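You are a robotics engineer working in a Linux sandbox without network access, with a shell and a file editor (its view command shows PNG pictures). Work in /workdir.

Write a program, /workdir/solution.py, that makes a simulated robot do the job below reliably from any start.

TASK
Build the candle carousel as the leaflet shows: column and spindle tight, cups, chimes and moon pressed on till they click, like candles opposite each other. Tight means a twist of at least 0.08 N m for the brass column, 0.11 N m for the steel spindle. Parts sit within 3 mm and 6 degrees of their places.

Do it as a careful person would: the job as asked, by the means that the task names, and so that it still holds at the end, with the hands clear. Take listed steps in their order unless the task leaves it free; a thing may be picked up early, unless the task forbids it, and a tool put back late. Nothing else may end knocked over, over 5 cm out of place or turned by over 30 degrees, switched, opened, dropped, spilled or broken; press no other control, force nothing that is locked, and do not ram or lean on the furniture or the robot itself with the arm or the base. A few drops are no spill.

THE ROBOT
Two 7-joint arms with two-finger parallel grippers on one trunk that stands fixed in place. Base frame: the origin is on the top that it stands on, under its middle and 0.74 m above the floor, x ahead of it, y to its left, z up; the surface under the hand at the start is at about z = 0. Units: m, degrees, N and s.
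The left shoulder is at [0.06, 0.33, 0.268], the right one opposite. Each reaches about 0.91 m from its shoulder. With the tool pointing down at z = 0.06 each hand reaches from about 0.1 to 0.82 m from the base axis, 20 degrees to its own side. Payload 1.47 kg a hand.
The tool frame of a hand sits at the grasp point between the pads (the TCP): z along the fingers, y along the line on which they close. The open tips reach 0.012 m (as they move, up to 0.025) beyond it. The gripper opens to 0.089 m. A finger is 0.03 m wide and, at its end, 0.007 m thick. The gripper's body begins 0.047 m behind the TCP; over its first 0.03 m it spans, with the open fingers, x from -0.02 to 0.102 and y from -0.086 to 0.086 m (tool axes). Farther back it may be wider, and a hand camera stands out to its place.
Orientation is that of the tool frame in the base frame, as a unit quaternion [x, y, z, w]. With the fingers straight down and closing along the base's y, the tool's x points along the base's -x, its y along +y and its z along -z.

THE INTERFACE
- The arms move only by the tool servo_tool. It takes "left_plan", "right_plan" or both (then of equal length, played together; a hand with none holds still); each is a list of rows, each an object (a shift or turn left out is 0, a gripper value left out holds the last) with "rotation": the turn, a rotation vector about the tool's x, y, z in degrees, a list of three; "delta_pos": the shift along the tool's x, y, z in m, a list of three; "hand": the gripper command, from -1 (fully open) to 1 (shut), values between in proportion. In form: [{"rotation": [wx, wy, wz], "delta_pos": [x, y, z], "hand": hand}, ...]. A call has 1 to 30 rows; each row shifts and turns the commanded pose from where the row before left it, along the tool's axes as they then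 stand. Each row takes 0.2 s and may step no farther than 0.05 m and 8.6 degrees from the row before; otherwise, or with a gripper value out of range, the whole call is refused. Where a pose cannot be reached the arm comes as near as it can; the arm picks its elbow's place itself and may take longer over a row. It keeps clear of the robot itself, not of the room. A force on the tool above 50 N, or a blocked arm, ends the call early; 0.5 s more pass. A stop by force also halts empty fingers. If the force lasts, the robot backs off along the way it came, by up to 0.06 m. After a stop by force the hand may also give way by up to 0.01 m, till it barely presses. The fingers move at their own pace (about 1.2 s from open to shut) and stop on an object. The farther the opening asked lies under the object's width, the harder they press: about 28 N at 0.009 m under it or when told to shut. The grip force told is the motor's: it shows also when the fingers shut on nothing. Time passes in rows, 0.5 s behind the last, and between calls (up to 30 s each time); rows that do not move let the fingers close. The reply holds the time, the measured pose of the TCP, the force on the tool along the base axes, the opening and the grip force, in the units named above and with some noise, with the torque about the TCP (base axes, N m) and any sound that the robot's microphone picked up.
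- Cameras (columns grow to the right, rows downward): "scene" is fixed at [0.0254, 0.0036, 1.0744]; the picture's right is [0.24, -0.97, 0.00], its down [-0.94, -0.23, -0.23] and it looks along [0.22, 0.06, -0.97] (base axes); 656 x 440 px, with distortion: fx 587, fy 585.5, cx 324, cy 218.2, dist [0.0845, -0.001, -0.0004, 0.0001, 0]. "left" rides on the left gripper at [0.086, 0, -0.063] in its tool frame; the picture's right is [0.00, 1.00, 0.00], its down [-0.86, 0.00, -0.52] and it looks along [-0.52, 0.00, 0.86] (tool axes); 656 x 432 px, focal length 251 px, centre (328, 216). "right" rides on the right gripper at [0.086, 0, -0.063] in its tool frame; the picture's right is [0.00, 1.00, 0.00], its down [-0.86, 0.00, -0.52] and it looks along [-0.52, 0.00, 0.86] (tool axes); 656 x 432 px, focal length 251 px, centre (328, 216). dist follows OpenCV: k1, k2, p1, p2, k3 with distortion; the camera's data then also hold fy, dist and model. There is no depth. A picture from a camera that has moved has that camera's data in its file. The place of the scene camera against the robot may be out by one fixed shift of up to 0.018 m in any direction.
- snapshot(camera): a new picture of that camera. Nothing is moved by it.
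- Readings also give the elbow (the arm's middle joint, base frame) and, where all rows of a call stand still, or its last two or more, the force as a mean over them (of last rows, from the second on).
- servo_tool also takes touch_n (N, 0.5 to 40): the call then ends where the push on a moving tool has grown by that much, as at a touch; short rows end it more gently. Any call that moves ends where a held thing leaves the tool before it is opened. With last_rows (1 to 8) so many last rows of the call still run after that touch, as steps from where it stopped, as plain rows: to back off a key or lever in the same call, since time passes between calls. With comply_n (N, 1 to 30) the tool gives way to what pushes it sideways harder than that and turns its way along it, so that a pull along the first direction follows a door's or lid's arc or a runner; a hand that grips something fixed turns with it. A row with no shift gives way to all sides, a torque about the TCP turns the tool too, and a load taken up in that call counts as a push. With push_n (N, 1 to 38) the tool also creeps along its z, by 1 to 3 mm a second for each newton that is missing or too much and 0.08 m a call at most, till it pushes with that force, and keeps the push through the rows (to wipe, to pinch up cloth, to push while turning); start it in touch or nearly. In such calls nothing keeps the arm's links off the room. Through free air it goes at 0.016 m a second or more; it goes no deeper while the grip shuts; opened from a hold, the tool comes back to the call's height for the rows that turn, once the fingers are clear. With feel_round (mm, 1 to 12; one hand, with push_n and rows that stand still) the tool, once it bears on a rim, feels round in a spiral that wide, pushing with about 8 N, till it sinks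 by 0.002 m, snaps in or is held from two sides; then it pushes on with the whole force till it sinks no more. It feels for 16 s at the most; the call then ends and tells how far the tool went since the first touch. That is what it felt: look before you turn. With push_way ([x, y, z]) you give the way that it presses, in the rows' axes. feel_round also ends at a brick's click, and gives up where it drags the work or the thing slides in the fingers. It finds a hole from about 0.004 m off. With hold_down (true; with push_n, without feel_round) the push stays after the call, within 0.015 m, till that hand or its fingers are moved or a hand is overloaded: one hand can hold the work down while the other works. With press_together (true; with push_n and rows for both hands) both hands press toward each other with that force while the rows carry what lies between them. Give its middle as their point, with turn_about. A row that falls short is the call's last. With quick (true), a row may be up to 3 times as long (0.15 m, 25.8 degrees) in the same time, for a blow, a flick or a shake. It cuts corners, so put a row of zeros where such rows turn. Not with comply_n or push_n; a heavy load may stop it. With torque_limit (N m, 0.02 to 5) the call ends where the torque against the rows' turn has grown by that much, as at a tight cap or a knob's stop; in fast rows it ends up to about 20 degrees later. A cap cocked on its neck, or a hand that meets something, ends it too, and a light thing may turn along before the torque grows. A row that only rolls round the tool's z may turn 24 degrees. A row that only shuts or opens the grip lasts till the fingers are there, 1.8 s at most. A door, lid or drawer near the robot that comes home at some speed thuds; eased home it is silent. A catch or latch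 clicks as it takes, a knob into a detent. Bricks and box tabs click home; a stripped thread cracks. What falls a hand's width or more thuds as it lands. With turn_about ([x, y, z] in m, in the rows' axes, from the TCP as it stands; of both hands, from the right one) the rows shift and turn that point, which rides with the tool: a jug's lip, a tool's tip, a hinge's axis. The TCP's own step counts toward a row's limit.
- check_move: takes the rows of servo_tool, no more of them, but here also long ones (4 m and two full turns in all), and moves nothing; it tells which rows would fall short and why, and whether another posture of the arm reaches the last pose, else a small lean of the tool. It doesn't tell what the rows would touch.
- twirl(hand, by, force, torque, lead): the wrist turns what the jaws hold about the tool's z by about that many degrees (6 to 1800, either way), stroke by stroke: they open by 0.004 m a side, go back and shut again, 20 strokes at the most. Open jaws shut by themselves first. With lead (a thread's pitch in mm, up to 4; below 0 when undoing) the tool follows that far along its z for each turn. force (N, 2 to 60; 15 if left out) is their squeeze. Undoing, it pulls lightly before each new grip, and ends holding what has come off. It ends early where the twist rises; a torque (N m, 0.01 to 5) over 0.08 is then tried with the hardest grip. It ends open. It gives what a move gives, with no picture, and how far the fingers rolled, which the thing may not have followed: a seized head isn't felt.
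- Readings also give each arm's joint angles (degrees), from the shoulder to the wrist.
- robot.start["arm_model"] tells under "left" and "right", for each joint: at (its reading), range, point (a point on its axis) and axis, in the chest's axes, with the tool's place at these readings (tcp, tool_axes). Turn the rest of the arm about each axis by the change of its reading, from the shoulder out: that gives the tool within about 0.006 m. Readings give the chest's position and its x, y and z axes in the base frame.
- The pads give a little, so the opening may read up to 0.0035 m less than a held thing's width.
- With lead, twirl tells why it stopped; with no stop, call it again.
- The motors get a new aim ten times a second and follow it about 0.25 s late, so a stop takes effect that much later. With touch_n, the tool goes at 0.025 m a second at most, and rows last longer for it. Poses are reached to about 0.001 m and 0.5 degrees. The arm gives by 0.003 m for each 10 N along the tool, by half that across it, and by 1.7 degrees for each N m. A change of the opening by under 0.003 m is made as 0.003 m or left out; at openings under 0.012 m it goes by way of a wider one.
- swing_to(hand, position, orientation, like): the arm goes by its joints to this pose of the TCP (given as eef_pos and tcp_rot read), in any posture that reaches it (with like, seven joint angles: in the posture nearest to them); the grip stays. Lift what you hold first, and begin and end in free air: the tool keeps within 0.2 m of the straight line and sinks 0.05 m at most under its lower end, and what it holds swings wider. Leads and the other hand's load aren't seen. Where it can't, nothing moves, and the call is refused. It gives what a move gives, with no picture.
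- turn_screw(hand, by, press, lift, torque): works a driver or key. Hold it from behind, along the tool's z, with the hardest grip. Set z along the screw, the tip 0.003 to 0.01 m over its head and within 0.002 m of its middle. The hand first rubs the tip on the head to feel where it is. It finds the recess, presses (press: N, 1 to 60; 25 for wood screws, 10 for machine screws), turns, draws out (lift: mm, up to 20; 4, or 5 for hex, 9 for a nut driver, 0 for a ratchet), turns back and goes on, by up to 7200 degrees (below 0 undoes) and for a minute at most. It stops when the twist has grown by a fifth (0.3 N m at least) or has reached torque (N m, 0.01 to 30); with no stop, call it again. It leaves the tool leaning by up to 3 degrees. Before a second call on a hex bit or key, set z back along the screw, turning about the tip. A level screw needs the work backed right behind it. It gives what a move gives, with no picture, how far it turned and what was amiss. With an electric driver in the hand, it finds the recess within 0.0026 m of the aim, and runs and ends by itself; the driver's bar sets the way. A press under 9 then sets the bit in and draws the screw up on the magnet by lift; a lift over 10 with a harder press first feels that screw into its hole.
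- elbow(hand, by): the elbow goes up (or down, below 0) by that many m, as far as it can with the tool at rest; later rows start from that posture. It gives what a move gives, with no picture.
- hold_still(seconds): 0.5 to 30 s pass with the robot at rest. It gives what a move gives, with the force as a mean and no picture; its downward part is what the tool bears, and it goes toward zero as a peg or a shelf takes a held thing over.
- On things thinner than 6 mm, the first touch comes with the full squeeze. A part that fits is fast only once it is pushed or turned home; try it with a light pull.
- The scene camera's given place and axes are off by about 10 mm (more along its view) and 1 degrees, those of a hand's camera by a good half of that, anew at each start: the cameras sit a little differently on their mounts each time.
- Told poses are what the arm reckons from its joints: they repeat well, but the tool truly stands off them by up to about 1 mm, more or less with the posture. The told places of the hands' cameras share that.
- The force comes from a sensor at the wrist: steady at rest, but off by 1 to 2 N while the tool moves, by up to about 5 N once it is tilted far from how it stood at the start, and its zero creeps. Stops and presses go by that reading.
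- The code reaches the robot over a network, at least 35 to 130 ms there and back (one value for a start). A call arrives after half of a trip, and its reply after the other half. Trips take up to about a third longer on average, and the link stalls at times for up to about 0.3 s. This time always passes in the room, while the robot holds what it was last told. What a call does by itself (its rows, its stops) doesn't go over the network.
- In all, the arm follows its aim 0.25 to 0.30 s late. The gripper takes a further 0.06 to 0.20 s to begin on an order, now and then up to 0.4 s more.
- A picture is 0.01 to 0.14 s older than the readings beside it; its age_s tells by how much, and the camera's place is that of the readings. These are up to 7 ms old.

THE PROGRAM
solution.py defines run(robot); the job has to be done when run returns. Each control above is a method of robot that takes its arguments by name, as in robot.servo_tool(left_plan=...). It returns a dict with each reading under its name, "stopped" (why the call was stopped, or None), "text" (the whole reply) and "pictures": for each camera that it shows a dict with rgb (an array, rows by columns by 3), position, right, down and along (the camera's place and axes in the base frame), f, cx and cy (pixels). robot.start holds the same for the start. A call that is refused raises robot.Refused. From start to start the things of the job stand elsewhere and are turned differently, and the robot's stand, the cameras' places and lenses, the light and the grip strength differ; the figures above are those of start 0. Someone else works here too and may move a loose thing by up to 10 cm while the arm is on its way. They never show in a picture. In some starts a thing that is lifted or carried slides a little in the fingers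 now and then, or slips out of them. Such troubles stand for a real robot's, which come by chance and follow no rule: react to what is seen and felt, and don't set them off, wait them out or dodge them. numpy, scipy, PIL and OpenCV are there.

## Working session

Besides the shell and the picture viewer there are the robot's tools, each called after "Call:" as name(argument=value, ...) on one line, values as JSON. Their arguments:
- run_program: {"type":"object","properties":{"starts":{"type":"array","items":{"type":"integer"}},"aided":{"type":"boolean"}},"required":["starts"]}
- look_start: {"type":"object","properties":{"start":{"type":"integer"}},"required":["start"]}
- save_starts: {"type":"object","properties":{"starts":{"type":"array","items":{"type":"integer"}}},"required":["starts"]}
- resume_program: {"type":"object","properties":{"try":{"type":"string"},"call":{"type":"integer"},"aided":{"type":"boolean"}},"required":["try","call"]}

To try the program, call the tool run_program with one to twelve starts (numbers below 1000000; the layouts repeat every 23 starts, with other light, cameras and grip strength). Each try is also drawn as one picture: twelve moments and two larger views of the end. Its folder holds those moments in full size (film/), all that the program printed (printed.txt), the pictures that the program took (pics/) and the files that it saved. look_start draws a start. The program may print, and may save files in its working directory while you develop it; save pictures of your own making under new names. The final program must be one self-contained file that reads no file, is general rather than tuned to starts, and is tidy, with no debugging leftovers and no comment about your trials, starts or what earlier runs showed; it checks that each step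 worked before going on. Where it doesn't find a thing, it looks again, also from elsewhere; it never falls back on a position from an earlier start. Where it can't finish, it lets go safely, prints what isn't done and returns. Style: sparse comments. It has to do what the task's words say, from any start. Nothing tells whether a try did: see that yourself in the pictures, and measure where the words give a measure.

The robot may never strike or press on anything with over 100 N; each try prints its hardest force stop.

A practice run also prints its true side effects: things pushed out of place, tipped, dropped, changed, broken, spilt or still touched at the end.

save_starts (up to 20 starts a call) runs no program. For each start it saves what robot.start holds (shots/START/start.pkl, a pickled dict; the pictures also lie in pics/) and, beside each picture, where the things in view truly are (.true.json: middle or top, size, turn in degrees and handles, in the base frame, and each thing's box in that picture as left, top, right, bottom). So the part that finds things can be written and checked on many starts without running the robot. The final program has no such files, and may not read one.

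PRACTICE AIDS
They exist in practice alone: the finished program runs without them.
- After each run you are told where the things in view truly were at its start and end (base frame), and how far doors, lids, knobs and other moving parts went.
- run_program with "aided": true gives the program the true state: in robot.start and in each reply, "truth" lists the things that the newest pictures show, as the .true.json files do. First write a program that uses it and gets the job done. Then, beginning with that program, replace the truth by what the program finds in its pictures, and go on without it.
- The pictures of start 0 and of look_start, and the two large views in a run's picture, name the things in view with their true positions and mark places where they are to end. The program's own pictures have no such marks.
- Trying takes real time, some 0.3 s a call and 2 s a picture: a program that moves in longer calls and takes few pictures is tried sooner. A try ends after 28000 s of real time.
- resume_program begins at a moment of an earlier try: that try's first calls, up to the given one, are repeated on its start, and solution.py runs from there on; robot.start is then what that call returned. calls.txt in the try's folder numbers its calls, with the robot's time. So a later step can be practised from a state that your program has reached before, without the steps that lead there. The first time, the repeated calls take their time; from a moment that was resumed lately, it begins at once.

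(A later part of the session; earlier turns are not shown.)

```bash
cd /workdir && cat dev/src/i_scene.py dev/src/j_grasp.py dev/src/k_plan.py
```

```text
# ---------------------------------------------------------------- what is where

def slab(xs, ys, zs, spacing=400):
    return Body(Solid([block(xs, ys, zs)], spacing))


def easel(T, half):
    return Body(Solid([np.vstack([block((-1, 260), (-half, half), (0,)), block((145, 150), (-half, half), (260,))])], 30), T)


def merit_of(part):
    return part.merit


def view_doubts(views, mm):
    return {view.error: doubt(mm, 0.12) for view in views}


class Part(Body):
    """A part that is fitted has a host, and a seat in the host's frame."""

    def __init__(self, kind, T, shape=None):
        super().__init__(shape or shape_of(kind), T)
        self.kind, self.merit, self.host, self.seat = kind, 0.0, None, None

    def doubt(self, mm, tilt, yaw):
        return doubt(mm, (tilt, tilt, yaw if self.shape.turned else 1e-3), shift(*self.shape.middle))


class Scene:
    def __init__(self):
        self.parts, self.boards, self.base = [], [], None
        self.room = [slab((-300, 900), (-900, 900), (-50, 0)), slab((-120, 85), (-60, 60), (0, 135), 12),
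                     slab((-110, 25), (-30, 30), (0, 900), 40)]
        self.wall, self.leaflet = slab((-900, 900), (455, 900), (0, 1500)), easel(shift(0.46), 400)
        self.clutter = [slab((100, 550), (-500, 455), (0, 110), 60)]

    @property
    def fixtures(self):
        return [*self.room, self.wall, self.leaflet, *self.boards, *self.clutter]

    def solids(self, *without):
        return [body for body in (*self.boards, self.leaflet, *self.parts) if body not in without]

    def fitted(self, kind):
        return [part for part in self.parts if part.kind == kind and (part.host or part is self.base)]

    def loose(self, kind):
        return [part for part in self.parts if part.kind == kind and not part.host]

    def missing(self):
        return [kind for kind, (_, count, _) in KINDS.items() if sum(part.kind == kind for part in self.parts) < count]

    def unfitted(self):
        return [kind for kind in JOINTS for _ in range(KINDS[kind][1] - len(self.fitted(kind)))]

    def level(self):
        """The height that no loose part reaches, wherever it is put."""
        return 0.018 + max([0.05] + [2 * shape_of(kind).middle[2] for kind in self.unfitted()])

    def top(self):
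        return max(part.skin()[:, 2].max() for part in self.parts if part.host or part is self.base)

    def floor(self, points):
        """Height of the surface under each point."""
        height = np.zeros(points.shape[:-1])
        for board in self.boards:
            height[(np.abs(apply(inv(board.T), points)[..., :2]) < (0.145, 0.12)).all(-1)] = 0.018
        if self.base:
            height[norm(points[..., :2] - self.base.T[:2, 3]) < 0.075] = 0.014
        return height

    def openness(self, points, part):
        """How far the points lie, seen from above, from the other parts, the boards' edges and the robot."""
        rims = [body.skin() for body in (*self.solids(part), *self.room[1:])]
        rims += [circle(0.065, 0, 0.06, y) for y in (-0.33, 0.33)]
        return cKDTree(np.vstack(rims)[:, :2]).query(points[..., :2])[0]

    def seats(self, kind):
        """The places still free for a kind of part, as hosts and poses on them."""
        joint = JOINTS[kind]
        hosts = self.fitted(joint.host)
        if joint.host == "cup":
            bar = inv(self.fitted("bar")[0].T)
            hosts = [cup for cup in hosts if (np.prod(apply(bar, cup.T[:3, 3])[:2]) > 0) == (kind == "purple candle")]
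        spots = [turn(EZ, bearing) @ shift(joint.radius * MM, 0, joint.level * MM) for bearing in joint.bearings]
        return [(host, spot) for host in hosts for spot in spots
                if not any(part.host is host and norm(part.seat[:3, 3] - spot[:3, 3]) < 0.006 for part in self.parts)]

    def attach(self, part, host, seat):
        part.host, part.seat = host, seat if part.shape.turned else shift(*seat[:3, 3])
        self.parts.append(self.parts.pop(self.parts.index(part)))
        self.settle()

    def settle(self):
        for part in self.parts:
            if part.host:
                part.T = part.host.T @ part.seat

    def keep_turn(self, part):
        """Takes over how the bar or the hub is seen to be turned on its seat."""
        seen = inv(part.host.T) @ part.T if part.host else None
        if part.kind == "bar":
            part.seat = upright(part.seat[:3, 3], yaw_of(seen))
        if part.kind == "hub":
            part.seat = frame(seen[:3, :3], apply(part.seat, HUB_PIVOT) - seen[:3, :3] @ HUB_PIVOT)

    def locate_wall(self, views):
        """The side wall is where wood on the table meets paler plaster above it."""
        search, ys = Search(views, "paper"), np.arange(0.42, 0.85, 0.004)
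        foot = np.stack(np.meshgrid(np.linspace(0.15, 0.7, 24), ys, [0.0]), -1)[:, :, 0]
        steps = [search.tint(i, foot + 0.012 * EZ) - search.tint(i, foot - 0.012 * EY) for i in range(len(views))]
        steps = np.clip(np.hstack(steps), -0.3, 0.8)
        step = np.nansum(steps, 1) / (np.isfinite(steps).sum(1) + 10)
        if step.max() > 0.2:
            self.wall = slab((-900, 900), (ys[step > 0.8 * step.max()].mean() / MM - 6, 1000), (0, 1500))

    def locate_base(self, views):
        search = Search(views, "black", [self.leaflet])
        base = Part("base", search.standing(shape_of("base"), (0.12, 0.52), (-0.3, 0.25))[0])
        fit([(view, base) for view in views], {base: doubt((8, 8, 0.01), 0.01)}, reaches=(6, 4, 3))
        search, yaws = Search(views, "brass"), np.arange(0, 90, 1.5)
        pins = np.array([apply(base.T @ turn(EZ, yaw + 45), circle(0.058, 0.019, n=4)) for yaw in yaws])
        glint = np.hstack([search.tint(i, pins) for i in range(len(views))])
        base.T = base.T @ turn(EZ, yaws[np.nansum(np.abs(glint - np.nanmedian(glint)).clip(max=1), 1).argmax()])
        return base

    def locate_fixtures(self, views):
        """Finds the base, the boards and the leaflet, and with them where the cameras truly sit."""
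        base, pine, paper = self.locate_base(views), Search(views, "pine"), Search(views, "paper")
        things = [Body(shape_of("board"), pine.standing(shape_of("board"), (0.2, 0.47), ys)[0])
                  for ys in ((0.03, 0.5), (-0.55, -0.05))]
        things += [Body(shape_of("leaflet"), paper.standing(shape_of("leaflet"), (0.42, 0.62), (-0.3, 0.3))[0]), base]
        doubts = {thing: doubt((10, 10, 0.2), (0.03, 0.03, 3)) for thing in things}
        doubts.update({view.mount: doubt(6, 0.7) for view in views})
        fit([(view, thing) for view in views for thing in (*things, *view.fingers)], {**doubts, **view_doubts(views, 0.3)},
            reaches=(9, 6, 4, 3, 2, 1.5), most=140)
        if min(rating(views, thing)[0] for thing in things) < 0.55:
            return False
        self.boards = [Body(Solid([block((-145, 145), (-120, 120), (0, 18))], 12), thing.T) for thing in things[:2]]
        self.leaflet, self.base, self.clutter, self.parts = easel(things[2].T, 213), base, [], [base]
        return True

    def judge(self, search, kind, shape, T):
        """A part of the kind fitted to the views from T, with its merit."""
        part, others = Part(kind, T, shape), self.solids()
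        fit([(view, part) for view in search.views], {part: part.doubt((4, 4, 2), 6, 6)}, others, (4, 2.5, 1.5), 140)
        merit, weight = rating(search.views, part, others)
        gap = abs(hovering(shape, part.T[None], self.floor)[0])
        part.merit = merit * min(1, search.parted(part, others) / 0.5) * weight / (weight + 0.2)
        part.merit += 0.03 * (tilt_of(part.T) < 8) - min(0.1, 20 * max(0, gap - 0.002))
        return part

    def match(self, search, kinds, seed, known=None):
        """The likeliest part at the seed; one that is known already is also tried turned about."""
        tries = [(kind, *guess) for kind in kinds for guess in search.lying(kind, seed, self.floor)]
        if known:
            tries += [(known.kind, shape_of(known.kind), T) for T in search.spun(shape_of(known.kind), known.T)]
        best = max([*(self.judge(search, *guess) for guess in tries), *[known] * bool(known)], key=merit_of, default=None)
        if best and best.merit > 0.4 and best is not known and best.shape is shape_of(best.kind):
            over = jogged(best.T[None], best.shape.skin.mean(0), np.r_[0, 0, 0, np.pi * best.T[:3, 0]][None])[0]
            best = max(best, self.judge(search, best.kind, best.shape, over), key=merit_of)
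        return best

    def taken(self, points):
        """Whether a good share of the points lies in a part that is known."""
        return any(np.mean(part.shape.depth(apply(inv(part.T), points)).min(-1) < 0.004) > 0.35
                   for part in self.parts if part is not self.base)

    def searching(self, views, material):
        return Search(views, material, [self.leaflet, self.wall, *self.room[1:]])

    def identify(self, views):
        """Looks in the views for every part that is missing."""
        def wanted(seed):
            return [kind for kind in self.missing() if KINDS[kind][0] == material and not self.taken(seed)]

        def accept(part, least):
            if part.merit > least and part.kind in self.missing() and not self.taken(part.skin()):
                self.parts.append(part)

        for material in dict.fromkeys(KINDS[kind][0] for kind in self.missing()):
            search, doubtful = self.searching(views, material), []
            for seed in search.seeds(self.floor, (-0.03, 0.66), (-0.6, self.wall.shape.corners[:, 1].min()))[:25]:
                part = self.match(search.near(seed), wanted(seed), seed)
                if part:
                    accept(part, 0.66)
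                    doubtful.append([seed, part])
            for most in (6, 3, 3):
                doubtful = sorted((pair for pair in doubtful if wanted(pair[0])), key=lambda pair: -pair[1].merit)
                for pair in doubtful[:most]:
                    seed, part = pair
                    if kinds := wanted(seed):
                        pair[1] = self.match(search.near(seed), kinds, seed, part if part.kind in kinds else None) or part
                        accept(pair[1], 0.62)
            for seed, part in sorted(doubtful, key=lambda pair: -pair[1].merit):
                accept(part, 0.38)


# ---------------------------------------------------------------- how parts are held and joined (sizes in mm)

# A part goes on its host at a level, at a radius and at one of the bearings, turned by any multiple of yaw.
# It first meets the host at the height clear over its seat, and has entered once it is lower than mouth.
Joint = collections.namedtuple("Joint", "host level radius bearings yaw clear mouth click torque", defaults=(False, 0))
JOINTS = {
    "column": Joint("base", 14, 0, [0], 30, 10.6, 6.5, torque=0.08),
    "bar": Joint("column", 75, 0, [0], 90, 23.5, 10),
    "spindle": Joint("bar", 14.3, 0, [0], 30, 9.2, 7.4, torque=0.11),
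    "chime": Joint("bar", 6.7, 41, [0, 180], 15, 11, 7, click=True),
    "cup": Joint("base", 14, 58, [45, 135, 225, 315], 15, 9.5, 6, click=True),
    "purple candle": Joint("cup", 13, 0, [0], 15, 14.5, 11),
    "white candle": Joint("cup", 13, 0, [0], 15, 14.5, 11),
    "hub": Joint("spindle", 54.7, 0, [0], 30, 17.7, 13),
    "vane": Joint("hub", 20.7, 18.8, [0, 72, 144, 216, 288], 360, 12.5, 10),
    "moon": Joint("hub", 21.7, 0, [0], 20, 11.6, 7, click=True),
}
HUB_PIVOT = np.array([0, 0, 0.0177])

# Where the fingers can close on a part: the middle, the axis (r for any radius), the width, and how far past
# the middle the tips may reach.
PINCHES = {
    "column": [((0, 0, z), "r", 17.7, (2, 5)) for z in (12, 28, 55)],
    "bar": [((0, 0, 6.7), "z", 13.5, (2, 6)), ((0, 0, 9), "y", 17.6, (0, 5)),
            *(((x, 0, 3.4), axis, width, (0, 2.4)) for x in (-24, 24) for axis, width in (("y", 11.2), ("z", 6.7))),
            *(((x, 0, 3.4), "y", 11.2, (0, 2.4)) for x in (-42, 42))],
    "spindle": [((0, 0, z), "r", 16.1, (2, 5)) for z in (8, 25)],
    "chime": [((0, 0, 22), "r", 12.3, (2, 4.5)), ((0, 0, 2), "r", 33.5, (1, 5))],
    "cup": [((0, 0, z), "r", width, (2, 4.5)) for z, width in ((21, 19.2), (5.5, 16.9), (12, 32))],
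    "candle": [((0, 0, z), "r", 12.8, (2, 4.5)) for z in (20, 45, 75)],
    "hub": [((0, 0, 28), "r", 6, (2, 4.5)), ((0, 0, 5), "r", 51.8, (2, 6))],
    "vane": [*(((x, 0, 6.75), "blade", 1.4, (-8, -4, 1)) for x in (42, 56)), ((8, 0, 6.5), "z", 13, (0, 2)),
             ((0, 0, -8.5), "x", 5.6, (1, 4)), ((0, 0, -8.5), "y", 5.8, (1, 4)), ((5.2, 0, 11), "x", 15.8, (1.8,))],
    "moon": [((0, 0, 7), "r", 13.7, (2, 4.5)), ((-7, 0, 33), "y", 3.5, (0, 6))],
}

# The grasps in which a part can be fitted: middle, axis and width, the tool's lean, offset and depth, and a cost.
HOLDS = {
    "column": [((0, 0, 62), "r", 17.7, 0, 0, 11, 0)],
    "bar": [*(((0, 0, 7.5), "y", 17.6, lean, offset, depth, cost) for lean, offset, depth, cost in
              ((0, 0, 5.5, 0), (0, 9, 5.5, 0.3), (0, -9, 5.5, 0.3), (20, -4, 2, 0.6), (-20, 4, 2, 0.6))),
            *(((x, 0, 4), "y", 11.2, 0, 0, 2.8, 1) for x in (27, -27))],
    "spindle": [((0, 0, 29), "r", 16.1, 0, 0, 11, 0)],
    "chime": [((0, 0, 22), "r", 12.3, 0, 0, 5.6, 0)],
    "cup": [((0, 0, 21), "r", 19.2, 0, 5, 6.9, 0)],
    "candle": [((0, 0, 83), "r", 12.8, 0, 0, 11, 0)],
    "hub": [((0, 0, 28), "r", 6, 0, 0, 5.4, 0)],
    "vane": [((5, 0, 9), "y", 5.8, 30, -9.6, 4.4, 0), ((5, 0, 9), "y", 5.8, -27, 2.9, 1.7, 0),
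             *(((5.2, 0, 11), "x", 15.8, -28, offset, 1.8, 2) for offset in (0, 9, -9))],
    "moon": [((-7, 0, 30), "y", 3.5, 0, 7, 13.4, 0)],
}
CLOSING = {"x": [turn(EZ, 90)], "y": [np.eye(4)], "z": [turn(EX, 90)], "blade": [turn(EX, 118)],
           "r": [turn(EZ, a) for a in range(0, 360, 15)]}


class Grasp:
    """The tool in a part's frame; grasps of one family differ only by a turn about the part's axis."""

    def __init__(self, centre, attitude, width, offset, depth, flip, cost, family=None):
        self.centre, self.width, self.cost, self.family = np.array(centre) * MM, width * MM, cost, family
        self.wide, self.loose = max(self.width + 0.01, 0.014), max(self.width + 0.008, 0.0135)
        place = shift(offset * MM, 0, tip_of(self.width) - depth * MM)
        self.T = shift(*self.centre) @ attitude @ place @ np.diag([flip, flip, 1, 1]) @ DOWN

    def fits(self, shape):
        """Whether the fingers can come in and close without meeting the rest of the part."""
        local = apply(inv(self.T), shape.skin)
        shut, wide = gripper_shape(round(self.width / MM + 2)), gripper_shape(round(self.wide / MM))
        return shut.depth(local).min() > 0 and min(wide.depth(local + back * EZ).min() for back in (0, 0.02)) > MM

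    def doubt(self, mm, degrees):
        """A held part can slide along the pads and turn between them, and hardly otherwise."""
        return doubt((mm, 0.25, mm), (0.7, degrees, 0.7), frame(self.T[:3, :3], self.centre))


@functools.cache
def holds_of(kind):
    return [Grasp(centre, closing @ turn(EY, lean), width, offset, depth, flip, cost, (number, flip))
            for number, (centre, axis, width, lean, offset, depth, cost) in enumerate(HOLDS[kind.split()[-1]])
            for closing in CLOSING[axis] for flip in (1, -1)]


def pinches_of(part):
    """All grasps from above on the part as it lies."""
    up, grasps = part.T[2, :3], []
    level = np.degrees(np.arctan2(up[1], up[0]))
    for centre, axis, width, depths in PINCHES[part.kind.split()[-1]]:
        spins = range(0, 180, 30) if abs(up[2]) > 0.85 else (0, -20, 20)
        for closing in [turn(EZ, level + spin) for spin in spins] if axis == "r" else CLOSING[axis]:
            for attitude in (closing @ turn(EY, lean) for lean in range(0, 360, 15)):
                if up @ attitude[:3, 2] > 0.55:
                    grasps += [Grasp(centre, attitude, width, offset, depth, flip, abs(offset) / 40 + (max(depths) - depth) / 10)
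                               for offset in (-11, 0, 11) for depth in depths for flip in (1, -1)]
    return grasps


def clearance(a, b):
    """The room between two bodies."""
    return min(one.shape.depth(apply(inv(one.T), two.skin())).min() for one, two in ((a, b), (b, a)))


def cramped(spare, enough=0.005):
    return 2 * max(0, 1 - spare / enough)


def cheapest(options, tries):
    """The cheapest of the first few options, each of which begins with its cost."""
    return min(itertools.islice(options, tries), key=lambda option: option[0], default=None)


def ranked(options):
    return sorted(options, key=lambda option: option[0])


# ---------------------------------------------------------------- choosing grasps, seats and viewpoints

PARKED = np.array([-4.0, -49, 4, 144, 3, 85, 148])


def picks(hand, part, grasps, usable):
    """The usable grasps that the hand can take on the part as it lies: cost, grasp, way and length of the run-in."""
    cell, space, options = hand.cell, Space(hand, skip=[part]), []
    resting = moved(part.T, np.clip(-hovering(part.shape, part.T[None], cell.floor)[0], 0, 0.002) * EZ)
    for grasp in grasps:
        tool = resting @ grasp.T
        if tool[2, 2] < -0.35 and (spare := space.tool(tool, grasp.width)) > 0:
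            if (spare := min(spare, space.tool(tool, grasp.wide))) > 0:
                cost = grasp.cost + 2 * (1 + tool[2, 2]) + cramped(spare) / 2 + cell.luck()
                options.append((cost + abs(wrapped(yaw_of(tool @ inv(hand.T)))) / 360, grasp, tool))
    for cost, grasp, tool in (option for option in ranked(options) if usable(option[1])):
        hang = apply(tool, gripper_shape(round(grasp.width / MM)).corners)[:, 2].min() - part.skin()[:, 2].min()
        for run in (0.03, 0.1):
            start = tool @ shift(0, 0, -run)
            if space.sweep([tool, start], grasp.wide) > 0:
                poses = [start, tool, moved(tool, 0.06 * EZ)]
                if way := space.way(poses, grasp.wide, above=cell.level() + max(0, hang), margin=0.001):
                    yield cost + way.cost, grasp, way, run
                    break


def drags(hand, part):
    """Where the shut fingertips can bear on the part to draw it into the open: cost, pose, shift and way."""
    cell, space, skin, shut = hand.cell, Space(hand, skip=[part]), part.skin(), gripper_shape(0)
    shifts = circle(0.05, 0, n=16)
    shifts = [by for by in shifts if min(space.around(part.shape, moved(part.T, s * by + 0.004 * EZ), 0) for s in (0.2, 0.6, 1)) > 0]
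    options = []
    for point, yaw, lean, aside in itertools.product(part.skin(60), range(0, 360, 15), (0, 20, 35, 45), (-0.005, 0.005)):
        attitude = pointing(yaw, lean)
        tool = moved(attitude, point - apply(attitude, (0.015 if lean else 2.4 * aside, aside, tip_of(0))))
        if shut.depth(apply(inv(tool), skin)).min() > -MM and (spare := space.tool(tool, 0)) > 0:
            options.append((100 * (point[2] - skin[:, 2].min()) + lean / 40 + cramped(spare) + cell.luck(), tool))
    shifts.sort(key=lambda by: -cell.openness(skin + by, part).mean())
    for cost, tool in ranked(options):
        for by in shifts[:4]:
            end = moved(tool, by)
            if space.sweep([tool, end, moved(end, 0.08 * EZ)], 0) > 0 and (way := space.way([tool, end], 0, margin=-MM)):
                yield cost + way.cost, tool, by, way
                break


def seatings(hand, part, grasp, grip, other_q=None):
    """The seats on which the hand can set the part in this grip: cost, host, seat and way."""
    cell, joint = hand.cell, JOINTS[part.kind]
    space, others, options = Space(hand, [part], (), other_q), cell.solids(part), []
    weights = sum(vane.seat[:2, 0] for vane in cell.fitted("vane"))
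    for (host, spot), yaw in itertools.product(cell.seats(part.kind), range(0, 360, joint.yaw)):
        seat = spot @ turn(EZ, yaw)
        tool = host.T @ seat @ inv(grip)
        spare = space.tool(tool, grasp.loose)
        if spare > -0.001 and (spare := min(spare, space.tool(tool, grasp.width))) > -0.001:
            eye = apply(tool, hand.camera[:3, 3]) + 0.02 * EZ
            mouth = apply(host.T @ seat, circle(0.007, joint.clear * MM + 0.003, n=8))
            cost = cramped(spare) + 2 * hidden(eye, mouth, [o for o in others if o is not host]).mean()
            cost += abs(wrapped(yaw_of(tool @ inv(hand.T)))) / 720
            options.append((cost + (norm(weights + seat[:2, 0]) if part.kind == "vane" else 0), host, seat, tool))
    for cost, host, seat, tool in ranked(options):
        hover = moved(tool, (joint.clear + 6) * MM * EZ)
        if way := space.way([hover, tool], grasp.loose, Body(shape_of(part.kind), grip), cell.top() + 0.008, -0.001):
            yield cost + way.cost, host, seat, way


def fitting_costs(hand, part):
    """A function that gives the cost of fitting the part from a hold, with the other hand parked; inf if it can't be."""
    costs = {}

    def cost(hold):
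        if hold.family not in costs:
            costs[hold.family] = (cheapest(seatings(hand, part, hold, inv(hold.T), PARKED), 2) or [np.inf])[0]
        return costs[hold.family]

    return cost


def takeovers(kind, grasp, grip, fitting):
    """The holds that this grip leaves free for the other hand, with their costs."""
    shut, wide = (Body(gripper_shape(round(opening / MM)), inv(grip)) for opening in (grasp.width, grasp.wide))
    for hold in holds_of(kind):
        spare = np.inf
        for back, fingers in ((0, shut), (0, wide), (0.02, shut), (0.05, shut)):
            if spare > 0.0025:
                spare = min(spare, clearance(Body(gripper_shape(round(hold.wide / MM)), hold.T @ shift(0, 0, -back)), fingers))
        if spare > 0.0025 and fitting(hold) < np.inf:
            yield hold.cost + cramped(spare) + fitting(hold), hold


def meetings(giver, part, grasp, grip, fitting):
    """Where the other hand can take the part over in a hold: cost, hold, the giver's pose and its way."""
    taker, load, space = giver.other, Body(shape_of(part.kind), grip), Space(giver, skip=[part])
    for cost, hold in ranked(takeovers(part.kind, grasp, grip, fitting))[:4]:
        mine, theirs = inv(grip)[:3, 2], hold.T[:3, 2]
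        across = unit(theirs - mine) * giver.side
        up = unit(np.cross(across, np.cross(-mine - theirs + 1e-3 * hold.T[:3, 0], across)))
        level = frame(np.array([np.cross(across, up), across, up]))
        places = [(z / 0.1 + abs(y - 0.17 * giver.side) / 0.3 + (abs(yaw) + abs(pitch) + abs(roll)) / 70,
                   moved(turn(EZ, yaw) @ turn(EY, pitch) @ turn(EX, roll) @ level @ shift(*-hold.centre), (x, y, z)))
                  for x in (0.3, 0.38) for y in (-0.2, 0, 0.2) for z in (0.14, 0.19, 0.26, 0.34)
                  for yaw in (0, -35, 35) for pitch in (0, -35, 35) for roll in (0, -20, 20)]
        tries = 0
        for extra, T in ranked(places):
            tool, start = T @ inv(grip), T @ hold.T @ shift(0, 0, -0.05)
            if tries > 25 or min(space.tool(tool, grasp.wide, load), space.tool(start, hold.wide)) < 0.015:
                continue
            tries += 1
            way = space.way([tool, tool @ shift(0, 0, -0.05)], grasp.wide, load)
            if way and apart(way.high, tool)[0] < 0.03:
                posture = giver.arm.follow(way.postures[:1], [way.high, tool])[0, -1]
                theirs = Space(taker, [part], (), posture, grasp.width).way([start, T @ hold.T], hold.wide, margin=0.001)
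                if theirs:
                    yield cost + extra + way.cost + theirs.cost, hold, tool, way._replace(postures=way.postures[:1])
                    tries += 8


def viewpoints(hand, points, distance, heading, leans, unlike, subjects):
    """Poses from which the hand's camera sees the points, from another side than the eyes in unlike; with their ways."""
    space, middle, options = Space(hand), points.mean(0), []
    others = [*hand.cell.solids(*subjects), *hand.cell.room[1:], hand.other.gripper(),
              Body(Balls(hand.other.arm.balls(hand.other.q)[0], BALL_RADIUS))]
    for yaw, (number, lean) in itertools.product(range(0, 360, 20), enumerate(leans)):
        eye = apply(hand.facing(middle, distance, pointing(heading + yaw, lean)), hand.camera[:3, 3])
        cost = 5 * hidden(eye, points, others).mean() + abs(wrapped(yaw)) / 120 + 0.25 * number
        cost += sum(max(0, 55 - angle(eye - middle, other - middle)) / 12 for other in unlike)
        options += [(cost + 3 * (far - 1), hand.facing(middle, distance * far, pointing(heading + yaw, lean)))
                    for far in (1, 1.2, 1.5)]
    for cost, T in ranked(options):
        if space.tool(T, hand.opening) > 0.015 and (way := space.way([T], hand.opening, margin=0.012)) and way.cost < 4:
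            yield T, way
```

```bash
cd /workdir && cat dev/src/l_cell.py
```

```text
# ---------------------------------------------------------------- the job

# Where each hand looks to survey its side of the table: x, the distance to its side, and the heading toward the middle.
SURVEY = [(0.32, 0.04, 20), (0.3, 0.04, 110), (0.33, 0.24, 80), (0.3, 0.27, 0), (0.45, 0.27, 0), (0.4, 0.25, -60),
          (0.24, 0.2, 170), (0.11, 0.16, 160), (0.15, 0.44, 170)]
PECKS = np.vstack([circle(0, 0, n=1), circle(0.55 * MM, 0, n=5)[[0, 2, 4, 1, 3]], circle(MM, 0, n=7)[[1, 4, 0, 3, 6, 2, 5]]])


class Cell(Scene):
    def __init__(self, robot):
        super().__init__()
        self.robot, self.clicked, self.failures, self.rng = robot, False, 0, np.random.default_rng(0)
        self.last_seen = None
        self.hands = {name: Hand(self, name, robot.start["arm_model"][name]) for name in HANDS}
        for hand in self.hands.values():
            hand.read(robot.start)

    def call(self, name, **arguments):
        reply = getattr(self.robot, name)(**arguments)
        self.clicked |= any(sound in str(reply.get("heard")) for sound in ("snap", "click"))
        if "left_eef_pos" in reply:
            for hand in self.hands.values():
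                hand.read(reply)
        for hand in self.hands.values():
            if hand.held and (hand.opening < hand.grasp.width / 2 or "left the tool" in str(reply["stopped"])):
                part, hand.held, hand.aim = hand.held, None, hand.T
                self.parts.remove(part)
                self.last_seen = part.middle() * (1, 1, 0)
                raise Trouble(f"the {part.kind} slipped out of the fingers")
        return reply

    def luck(self):
        """After failures, choices are varied."""
        return self.rng.random() * min(self.failures, 3) * 0.4

    def nearest(self, point):
        return sorted(self.hands.values(), key=lambda hand: norm(hand.arm.shoulder - point))

    # ------------------------------------------------------------ looking

    def look(self, hand, points, distance, heading=None, leans=(0, 20), unlike=(), subjects=()):
        if heading is None:
            heading = yaw_of(hand.T @ inv(DOWN)) + 100 * self.luck()
        options = viewpoints(hand, np.atleast_2d(points), distance, heading, leans, unlike, subjects)
        for T, way in itertools.islice(options, 3):
            if hand.travel(way):
                if apart(T, hand.T)[0] > 0.003:
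                    hand.line(T)
                return hand.snap()
        return None

    def look_round(self, points, distance, count, subjects=(), leans=(0, 20, 40)):
        """Views of the points from several sides."""
        views = []
        for hand in self.nearest(np.atleast_2d(points).mean(0)):
            if len(views) < count:
                hand.other.park(np.atleast_2d(points).mean(0))
            while len(views) < count:
                view = self.look(hand, points, distance, None, leans, [v.eye() for v in views], subjects)
                if not view:
                    break
                views.append(view)
        return views

    def scan(self, hand, looks, distance, turned=0):
        hand.other.park()
        hand.jaws(WIDE)
        for x, aside, heading in looks:
            if aside * hand.side < self.wall.shape.corners[:, 1].min():
                if view := self.look(hand, (x, aside * hand.side, 0.02), distance, turned - heading * hand.side, (0,)):
                    yield view

    def survey(self):
        left, right = self.hands.values()
        views = [hand.snap() for hand in (left, right)]
        for hand, view in zip((left, right), views):
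            hand.calibrate(view)
        self.locate_wall(views)
        for turned in (0, 40, -40):
            views = list(self.scan(right, SURVEY, 0.27, turned))
            for view in self.scan(left, SURVEY, 0.27, turned):
                views.append(view)
                self.locate_wall(views[-4:])
            if self.locate_fixtures(views):
                self.locate_wall(views)
                return self.search(views)
        raise Trouble("the base and the boards weren't found")

    def inspect(self, part):
        """Measures a loose part anew from close by, or forgets it if it isn't there; gives it and the views."""
        views = self.look_round(part.skin(24), 0.12 + part.shape.radius, 2, [part])
        self.parts.remove(part)
        self.last_seen = part.middle()
        search = self.searching(views, KINDS[part.kind][0])
        best = self.judge(search, part.kind, part.shape, part.T)
        if views and (best.merit < 0.7 or tilt_of(best.T) > 8):
            best = self.match(search, [part.kind], part.middle(), best)
        if best.merit < 0.45 or self.taken(best.skin()):
            return None, views
        self.parts.append(best)
        return best, views

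    def search(self, views=()):
        """Looks until every part is accounted for: in the views, round the last place, then all over, ever closer."""
        def more_views():
            yield views
            if self.last_seen is not None:
                yield self.look_round(self.last_seen * (1, 1, 0) + 0.03 * EZ, 0.26, 4)
            fellows = [part.middle() for part in self.parts if part.kind in self.missing() and not part.host]
            first = self.last_seen if self.last_seen is not None else fellows[0] if fellows else EY
            for distance, looks in ((0.24, [(x, y, 50 + heading) for x, y, heading in SURVEY]),
                                    (0.19, [(x, y, heading) for y in (0.08, 0.24, 0.4) for x in (0.1, 0.27, 0.44)
                                            for heading in (0, 120)])):
                for hand in self.nearest(first):
                    yield list(self.scan(hand, looks, distance))

        batches = more_views()
        while self.missing():
            batch = next(batches, None)
            if batch is None:
                break
            known = list(self.parts)
            if batch:
                self.identify(batch)
            for part in [part for part in self.parts if part not in known and part.merit < 0.64]:
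                self.inspect(part)
        self.last_seen = None

    def check_carousel(self, views):
        """Measures the carousel anew, and looks for it if it isn't where it was."""
        base, before = self.base, self.base.T
        fit([(view, base) for view in views], {base: doubt((2, 2, 0.2), (0.03, 0.03, 0.7))}, self.solids(), (4, 3, 2, 1.5))
        merit, weight = rating(views, base, self.solids())
        if merit < 0.45 and weight > 0.2:
            base.T = before
            return False
        self.settle()
        return True

    def find_carousel(self):
        views = self.look_round(self.base.middle(), 0.33 + self.top() / 2, 3, self.parts)
        found, ratings = self.locate_base(views).T, {}
        for yaw in sorted(range(0, 360, 90), key=lambda yaw: apart(found @ turn(EZ, yaw), self.base.T)[1]):
            self.base.T = found @ turn(EZ, yaw)
            self.settle()
            ratings[yaw] = sum(rating(views, part, self.solids(), 2)[0] for part in self.parts if part.host) - 0.05 * len(ratings)
        self.base.T = found @ turn(EZ, max(ratings, key=ratings.get))
        if not self.check_carousel(views):
            raise Trouble("the carousel wasn't found")

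    def host_doubt(self, host):
        if host.kind == "hub":
            return doubt((0.8, 0.8, 0.6), (2.5, 2.5, 6), shift(*HUB_PIVOT))
        return host.doubt((0.9, 0.9, 0.6), 0.2, 2 if host.kind == "bar" else 0.4)

    def face_hub(self, hub, views):
        """The hub turns freely, so its turn is sought widely."""
        def merit(T):
            return rating(views, Body(hub.shape, T), self.solids(hub, *self.fitted("vane")), 1.5)[0]

        hub.T = max((hub.T @ turn(EZ, yaw) for yaw in (0, *range(-35, 36, 5))), key=merit)

    def measure(self, hand, views, host=None, earlier=()):
        """Measures how the part sits in the hand, and where its host is, in the frame of the first view."""
        part = hand.held
        doubts = {part: hand.grasp.doubt(1.5, 3), **view_doubts(views[1:], 1.2), **view_doubts(earlier, 0.3)}
        sights = [(view, part) for view in views]
        if host:
            doubts[host] = self.host_doubt(host)
            sights += [(view, host) for view in (*views, *earlier)]
        fit(sights, doubts, self.solids(), (6, 4, 3, 2, 1.5, 1.5))
        hand.grip = inv(hand.tool) @ part.T
        if host:
            self.keep_turn(host)
        return rating(views, part, self.solids())[0]

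    # ------------------------------------------------------------ fetching

    def choose(self, kind):
        """A loose part of the kind, freshly seen."""
        for _ in range(4):
            if not self.loose(kind):
                self.search()
            if not self.loose(kind):
                break
            part, views = self.inspect(min(self.loose(kind), key=lambda p: abs(p.T[1, 3]) - (15 < tilt_of(p.T) < 45) + self.luck()))
            if part:
                return part, views
            self.search(views)
        raise Trouble(f"no {kind} was found")

    def approach(self, hand, part, grasp, run):
        """Goes the last stretch to the grasp, feeling its way, and closes."""
        goal = part.T @ grasp.T
        hand.line(goal @ shift(0, 0, -min(run, 0.025)), step=0.015)
        hand.backing = run
        if hand.line(goal, step=0.005, touch_n=6):
            if apart(goal, hand.tool)[0] > 0.003:
                raise Trouble(f"the fingers met something on their way to the {part.kind}")
            hand.move(-0.0006 * goal[:3, 2])
        hand.close_on(part, grasp)

    def pick(self, hand, part, views, grasp, way, run):
        hand.withdraw()
        hand.jaws(grasp.wide)
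        hand.follow(way)
        hand.line(part.T @ grasp.T @ shift(0, 0, -run))
        view, before = hand.snap(), part.middle()
        fit([(v, part) for v in (view, *views)], {part: part.doubt(1.5, 2, 3), **view_doubts(views, 0.6)},
            self.solids(), (4, 3, 2, 1.5))
        merit, weight = rating([view], part, self.solids())
        if norm(part.middle() - before) > 0.004 or merit < 0.35 and weight > 0.3:
            raise Trouble(f"the {part.kind} isn't where it was")
        self.approach(hand, part, grasp, run)
        if Space(hand).sweep([moved(hand.T, 0.004 * EZ), moved(hand.T, 0.15 * EZ)], hand.opening) > 0:
            hand.backing = 0.0
        hand.move((0.003 if hand.backing else 0.018) * EZ, step=0.004)
        hand.withdraw()
        self.measure(hand, [hand.snap()])

    def hand_over(self, giver):
        taker, part = giver.other, giver.held
        taker.park()
        plan = cheapest(meetings(giver, part, giver.grasp, giver.grip, fitting_costs(taker, part)), 3)
        if not plan:
            raise Trouble(f"the {part.kind} can't be handed over")
        _, hold, tool, way = plan
        giver.follow(way)
        giver.line(tool)
        views = [giver.snap()]
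        self.measure(giver, views)
        goal = part.T @ hold.T
        taker.jaws(hold.wide)
        taker.follow(Space(taker).way([goal @ shift(0, 0, -0.05), goal], hold.wide, margin=0.001))
        seen = Part(part.kind, part.T)
        for run in (0.05, 0.022):
            taker.line(seen.T @ hold.T @ shift(0, 0, -run))
            taker.backing = 0.05 - run
            views.append(taker.snap())
            fit([(view, seen) for view in views], {seen: seen.doubt(1.5, 2, 2), **view_doubts(views[:1], 1.2)},
                self.solids(part), (5, 4, 3, 2, 1.5))
        self.approach(taker, seen, hold, 0.022)
        giver.let_go()
        giver.backing, taker.backing = 0.05, 0.0
        self.parts[self.parts.index(part)] = seen
        giver.withdraw()
        self.measure(taker, [taker.snap()])
        return taker

    def fetch(self, kind):
        """Brings a part of the kind into a hand that can fit it and gives that hand, or only lays it out better."""
        part, views = self.choose(kind)

        def direct(hand):
            fitting = fitting_costs(hand, part)
            for cost, hold, *rest in picks(hand, part, holds_of(kind), lambda hold: fitting(hold) < np.inf):
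                yield cost + fitting(hold), hold, *rest

        def indirect(hand):
            def usable(grasp):
                return grasp.fits(part.shape) and any(takeovers(kind, grasp, inv(grasp.T), fitting))

            fitting = fitting_costs(hand.other, part)
            for cost, grasp, *rest in itertools.islice(picks(hand, part, pinches_of(part), usable), 6):
                if meeting := next(meetings(hand, part, grasp, inv(grasp.T), fitting), None):
                    yield cost + meeting[0], grasp, *rest

        def anyhow(hand):
            return picks(hand, part, pinches_of(part), lambda grasp: grasp.fits(part.shape))

        def dragging(hand):
            return drags(hand, part)

        hands = [hand for hand in self.nearest(part.middle()) if norm(hand.arm.shoulder - part.middle()) < 0.85]
        for (options, tries), hand in itertools.product(((direct, 6), (indirect, 3), (anyhow, 6), (dragging, 3)), hands):
            hand.other.park(part.middle())
            if plan := cheapest(options(hand), tries):
                if options is dragging:
                    return self.drag(hand, part, *plan[1:])
                self.pick(hand, part, views, *plan[1:])
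                return hand if options is direct else self.hand_over(hand) if options is indirect else self.set_down(hand)
        raise Trouble(f"the {kind} lies where it can't be grasped")

    def drag(self, hand, part, tool, by, way):
        hand.withdraw()
        hand.jaws(0)
        hand.follow(way)
        hand.line(moved(tool, 0.008 * EZ), step=0.02, rest=2)
        lowest = apply(tool, hand.gripper().shape.corners)[:, 2].min() - self.floor(part.middle())
        if hand.line(moved(tool, -lowest * EZ), step=0.0015, touch_n=4):
            hand.move(by, step=0.004)
            part.T = moved(part.T, by)
        hand.withdraw()

    def set_down(self, hand):
        """Lays what the hand holds on an open spot, upright if it can."""
        space, load, part = Space(hand), hand.load(), hand.held
        level = [aligning(part.T[:3, 2], EZ) @ frame(hand.T[:3, :3]), frame(hand.T[:3, :3]),
                 aligning(hand.T[:3, 2], -EZ) @ frame(hand.T[:3, :3])]
        attitude = next(T for T in level if T[2, 2] < -0.6)
        spots = np.array([(x, y * hand.side, 0) for x in np.arange(0.2, 0.47, 0.02) for y in np.arange(0.04, 0.4, 0.02)])
        spots[:, 2] = self.floor(spots)
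        room = np.minimum(self.openness(spots, part), 0.075) - 0.05 * norm(spots - (0.34, 0.18 * hand.side, 0))
        best = [spots[i] for i in np.argsort(-room) if spots[i, 2] != 0.014][:12]
        for spot, yaw in itertools.product(best, (0, 90, -90, 180)):
            T = turn(EZ, yaw) @ attitude
            lowest = np.vstack([apply(T @ load.T, load.shape.corners), apply(T, hand.gripper().shape.corners)])[:, 2].min()
            T = moved(T, spot + (0.006 - lowest) * EZ - apply(T, load.middle()) * (1, 1, 0))
            if (way := space.way([T], hand.grasp.wide, load)) and hand.travel(way):
                hand.line(T, step=0.02, rest=2)
                hand.move(-0.03 * EZ, step=0.002, touch_n=3)
                hand.let_go()
                return hand.withdraw()
        raise Trouble(f"there is no place to lay the {part.kind} down")

    # ------------------------------------------------------------ fitting

    def bring(self, hand):
        """Carries the part over a seat, and gives the host, the seat and a view of them."""
        part = hand.held
        for _ in range(4):
            plan = cheapest(seatings(hand, part, hand.grasp, hand.grip), 5)
            if not plan:
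                raise Trouble(f"the {part.kind} can't be fitted in this grip")
            _, host, seat, way = plan
            planned = host.T @ seat @ inv(hand.grip)
            hand.follow(way)
            view = hand.snap()
            if not self.check_carousel([view]):
                self.set_down(hand)
                self.find_carousel()
                raise Trouble("the carousel wasn't where it had been")
            if host.kind == "hub":
                self.face_hub(host, [view])
            self.measure(hand, [view], host)
            view.screens.append(Body(part.shape, part.T))
            distance, turned = apart(planned, host.T @ seat @ inv(hand.grip))
            if distance < 0.006 and turned < 9:
                return host, seat, view
            self.settle()
        raise Trouble("the carousel doesn't stand still")

    def insert(self, hand, host, seat, offsets):
        """Lowers the part at each of the offsets until it is home, or on its thread; tells whether it is."""
        joint, goal = JOINTS[hand.held.kind], host.T @ seat @ inv(hand.grip)
        up, left = (host.T @ seat)[:3, 2], joint.clear * MM
        for offset in offsets:
            T = moved(goal, offset)
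            hand.line(moved(T, (left + 0.003) * up), step=0.005, rest=2)
            zero, self.clicked = hand.force, False
            hand.line(moved(T, -0.002 * up), step=0.0015, touch_n=4)
            left = (hand.tool[:3, 3] - goal[:3, 3]) @ up
            if not joint.torque and (joint.click or MM < left < joint.mouth * MM):
                hand.shove(T, 10, zero)
                left = (hand.tool[:3, 3] - goal[:3, 3]) @ up
            if left < joint.mouth * MM and joint.click:
                hand.shove(T, 40, zero)
                if not self.clicked:
                    raise Trouble(f"the {hand.held.kind} didn't click")
            if self.clicked or left < (joint.mouth if joint.torque else 1.8) * MM:
                return True
            hand.move(0.003 * up, step=0.003)
        hand.line(moved(goal, (joint.clear + 6) * MM * up), step=0.005)
        return False

    def screw(self, hand, part, axis):
        """Turns the part home stroke by stroke, until the wrist feels well over the twist that is asked for."""
        grasp, needed = hand.grasp, JOINTS[part.kind].torque
        hand.let_go()
        hand.line(moved(pointing(yaw_of(hand.T @ inv(DOWN))), (*axis, hand.tool[2, 3])), step=0.004)
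        for _ in range(20):
            hand.roll(hand.free_roll(-1), rest=2)
            zero = hand.moment[2]
            hand.jaws(0)
            if abs(hand.opening - grasp.width) > 0.003:
                break
            stroke = hand.free_roll(1)
            hand.roll(stroke - 20, 0.0008, rest=2, torque_limit=0.09)
            twists = [hand.moment[2] - zero]
            while len(twists) < 14 and max(twists) < needed + 0.08 and (len(twists) < 3 or max(twists[-3:]) > 0.045):
                hand.roll(3, rest=2)
                twists.append(hand.moment[2] - zero)
            hand.jaws(grasp.wide)
            if max(twists) > needed + 0.04 and np.median(twists[-3:]) > 0.06:
                return
        hand.jaws(grasp.wide)
        raise Trouble(f"the {part.kind} didn't get tight")

    def sits(self, part, views):
        """Whether the views show a part in its seat."""
        seen, host = Part(part.kind, part.T), Part(part.host.kind, part.host.T)
        others = self.solids(part, part.host)
        fit([(view, body) for view in views for body in (seen, host)],
            {seen: seen.doubt(2.5, 3, 4), host: self.host_doubt(host), **view_doubts(views[1:], 1.2)}, others, (5, 3, 2, 1.5))
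        miss = inv(part.seat) @ inv(host.T) @ seen.T
        merit = rating(views, seen, [*others, host])[0]
        if merit < 0.4 or norm(miss[:3, 3]) > 0.0025 or tilt_of(miss) > 6 or part.kind == "bar" and abs(yaw_of(miss)) > 4:
            return False
        part.T = part.host.T @ inv(host.T) @ seen.T
        self.keep_turn(part)
        self.settle()
        return True

    def place(self, hand):
        part, watcher, joint = hand.held, hand.other, JOINTS[hand.held.kind]
        watcher.park()
        host, seat, high = self.bring(hand)
        hand.line(moved(host.T @ seat @ inv(hand.grip), (joint.clear + 6) * MM * EZ), step=0.025)
        mouth = apply(host.T @ seat, lathe((0.006, joint.clear * MM), (0.006, joint.clear * MM + 0.012), n=6))
        eyes, watched = [apply(hand.T, hand.camera[:3, 3])], None
        for number, offsets in enumerate((PECKS[:4], PECKS[[0, 4, 5, 6, 7]], PECKS[[0, 8, 9, 10, 11, 12]], PECKS[:6])):
            if number or host.kind == "hub":
                watched = self.look(watcher, mouth, 0.17, -90 * watcher.side, (40, 25, 55), eyes[:1] + eyes[1:][-1:], [part, host])
            views = [hand.snap()] + [watched] * bool(watched)
            eyes += [view.eye() for view in views[1:]]
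            if self.measure(hand, views, host, [high]) < 0.3:
                raise Trouble(f"the {part.kind} isn't in the hand as it was")
            if self.insert(hand, host, seat, offsets):
                break
        else:
            raise Trouble(f"the {part.kind} didn't go in")
        views = []
        if joint.torque:
            watcher.park()
            self.screw(hand, part, (host.T @ seat)[:2, 3])
        else:
            hand.let_go()
            views = [watcher.snap()] if watched else []
        self.attach(part, host, seat)
        watcher.park()
        hand.move(0.02 * EZ, step=0.008)
        hand.withdraw()
        if not self.sits(part, [hand.snap(), *views]):
            self.recheck(part)

    def recheck(self, part):
        """Takes a closer look at a part that should be in its seat; if it isn't, it counts as loose again."""
        views = self.look_round(part.skin(24), 0.19, 3, [part], (30, 10, 45))
        self.check_carousel(views)
        for hub in self.fitted("hub"):
            self.face_hub(hub, views)
            self.keep_turn(hub)
            self.settle()
        if not self.sits(part, views):
            part.host = None
            raise Trouble(f"the {part.kind} isn't in its seat")

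    def recover(self):
        for hand in self.hands.values():
            if not hand.held:
                hand.park()
        for hand in self.hands.values():
            if hand.held:
                hand.withdraw()
                self.set_down(hand)
                hand.park()

    def build(self):
        self.survey()
        while self.unfitted():
            kind = self.unfitted()[0]
            try:
                if self.failures:
                    self.recover()
                    self.search()
                holder = self.fetch(kind) or self.fetch(kind) or self.fetch(kind)
                if not holder:
                    raise Trouble(f"the {kind} doesn't come to lie well")
                self.place(holder)
                self.failures = 0
            except Trouble as trouble:
                self.failures += 1
                if self.failures > 7:
                    raise
                print(f"{kind}: {trouble}; trying again")


def run(robot):
    cell = Cell(robot)
    try:
        cell.build()
    except Trouble as trouble:
        print(f"Giving up: {trouble}. Not fitted: {', '.join(cell.unfitted())}.")
    try:
        cell.recover()
    except Trouble as trouble:
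        print(f"The hands could not be cleared: {trouble}.")
```

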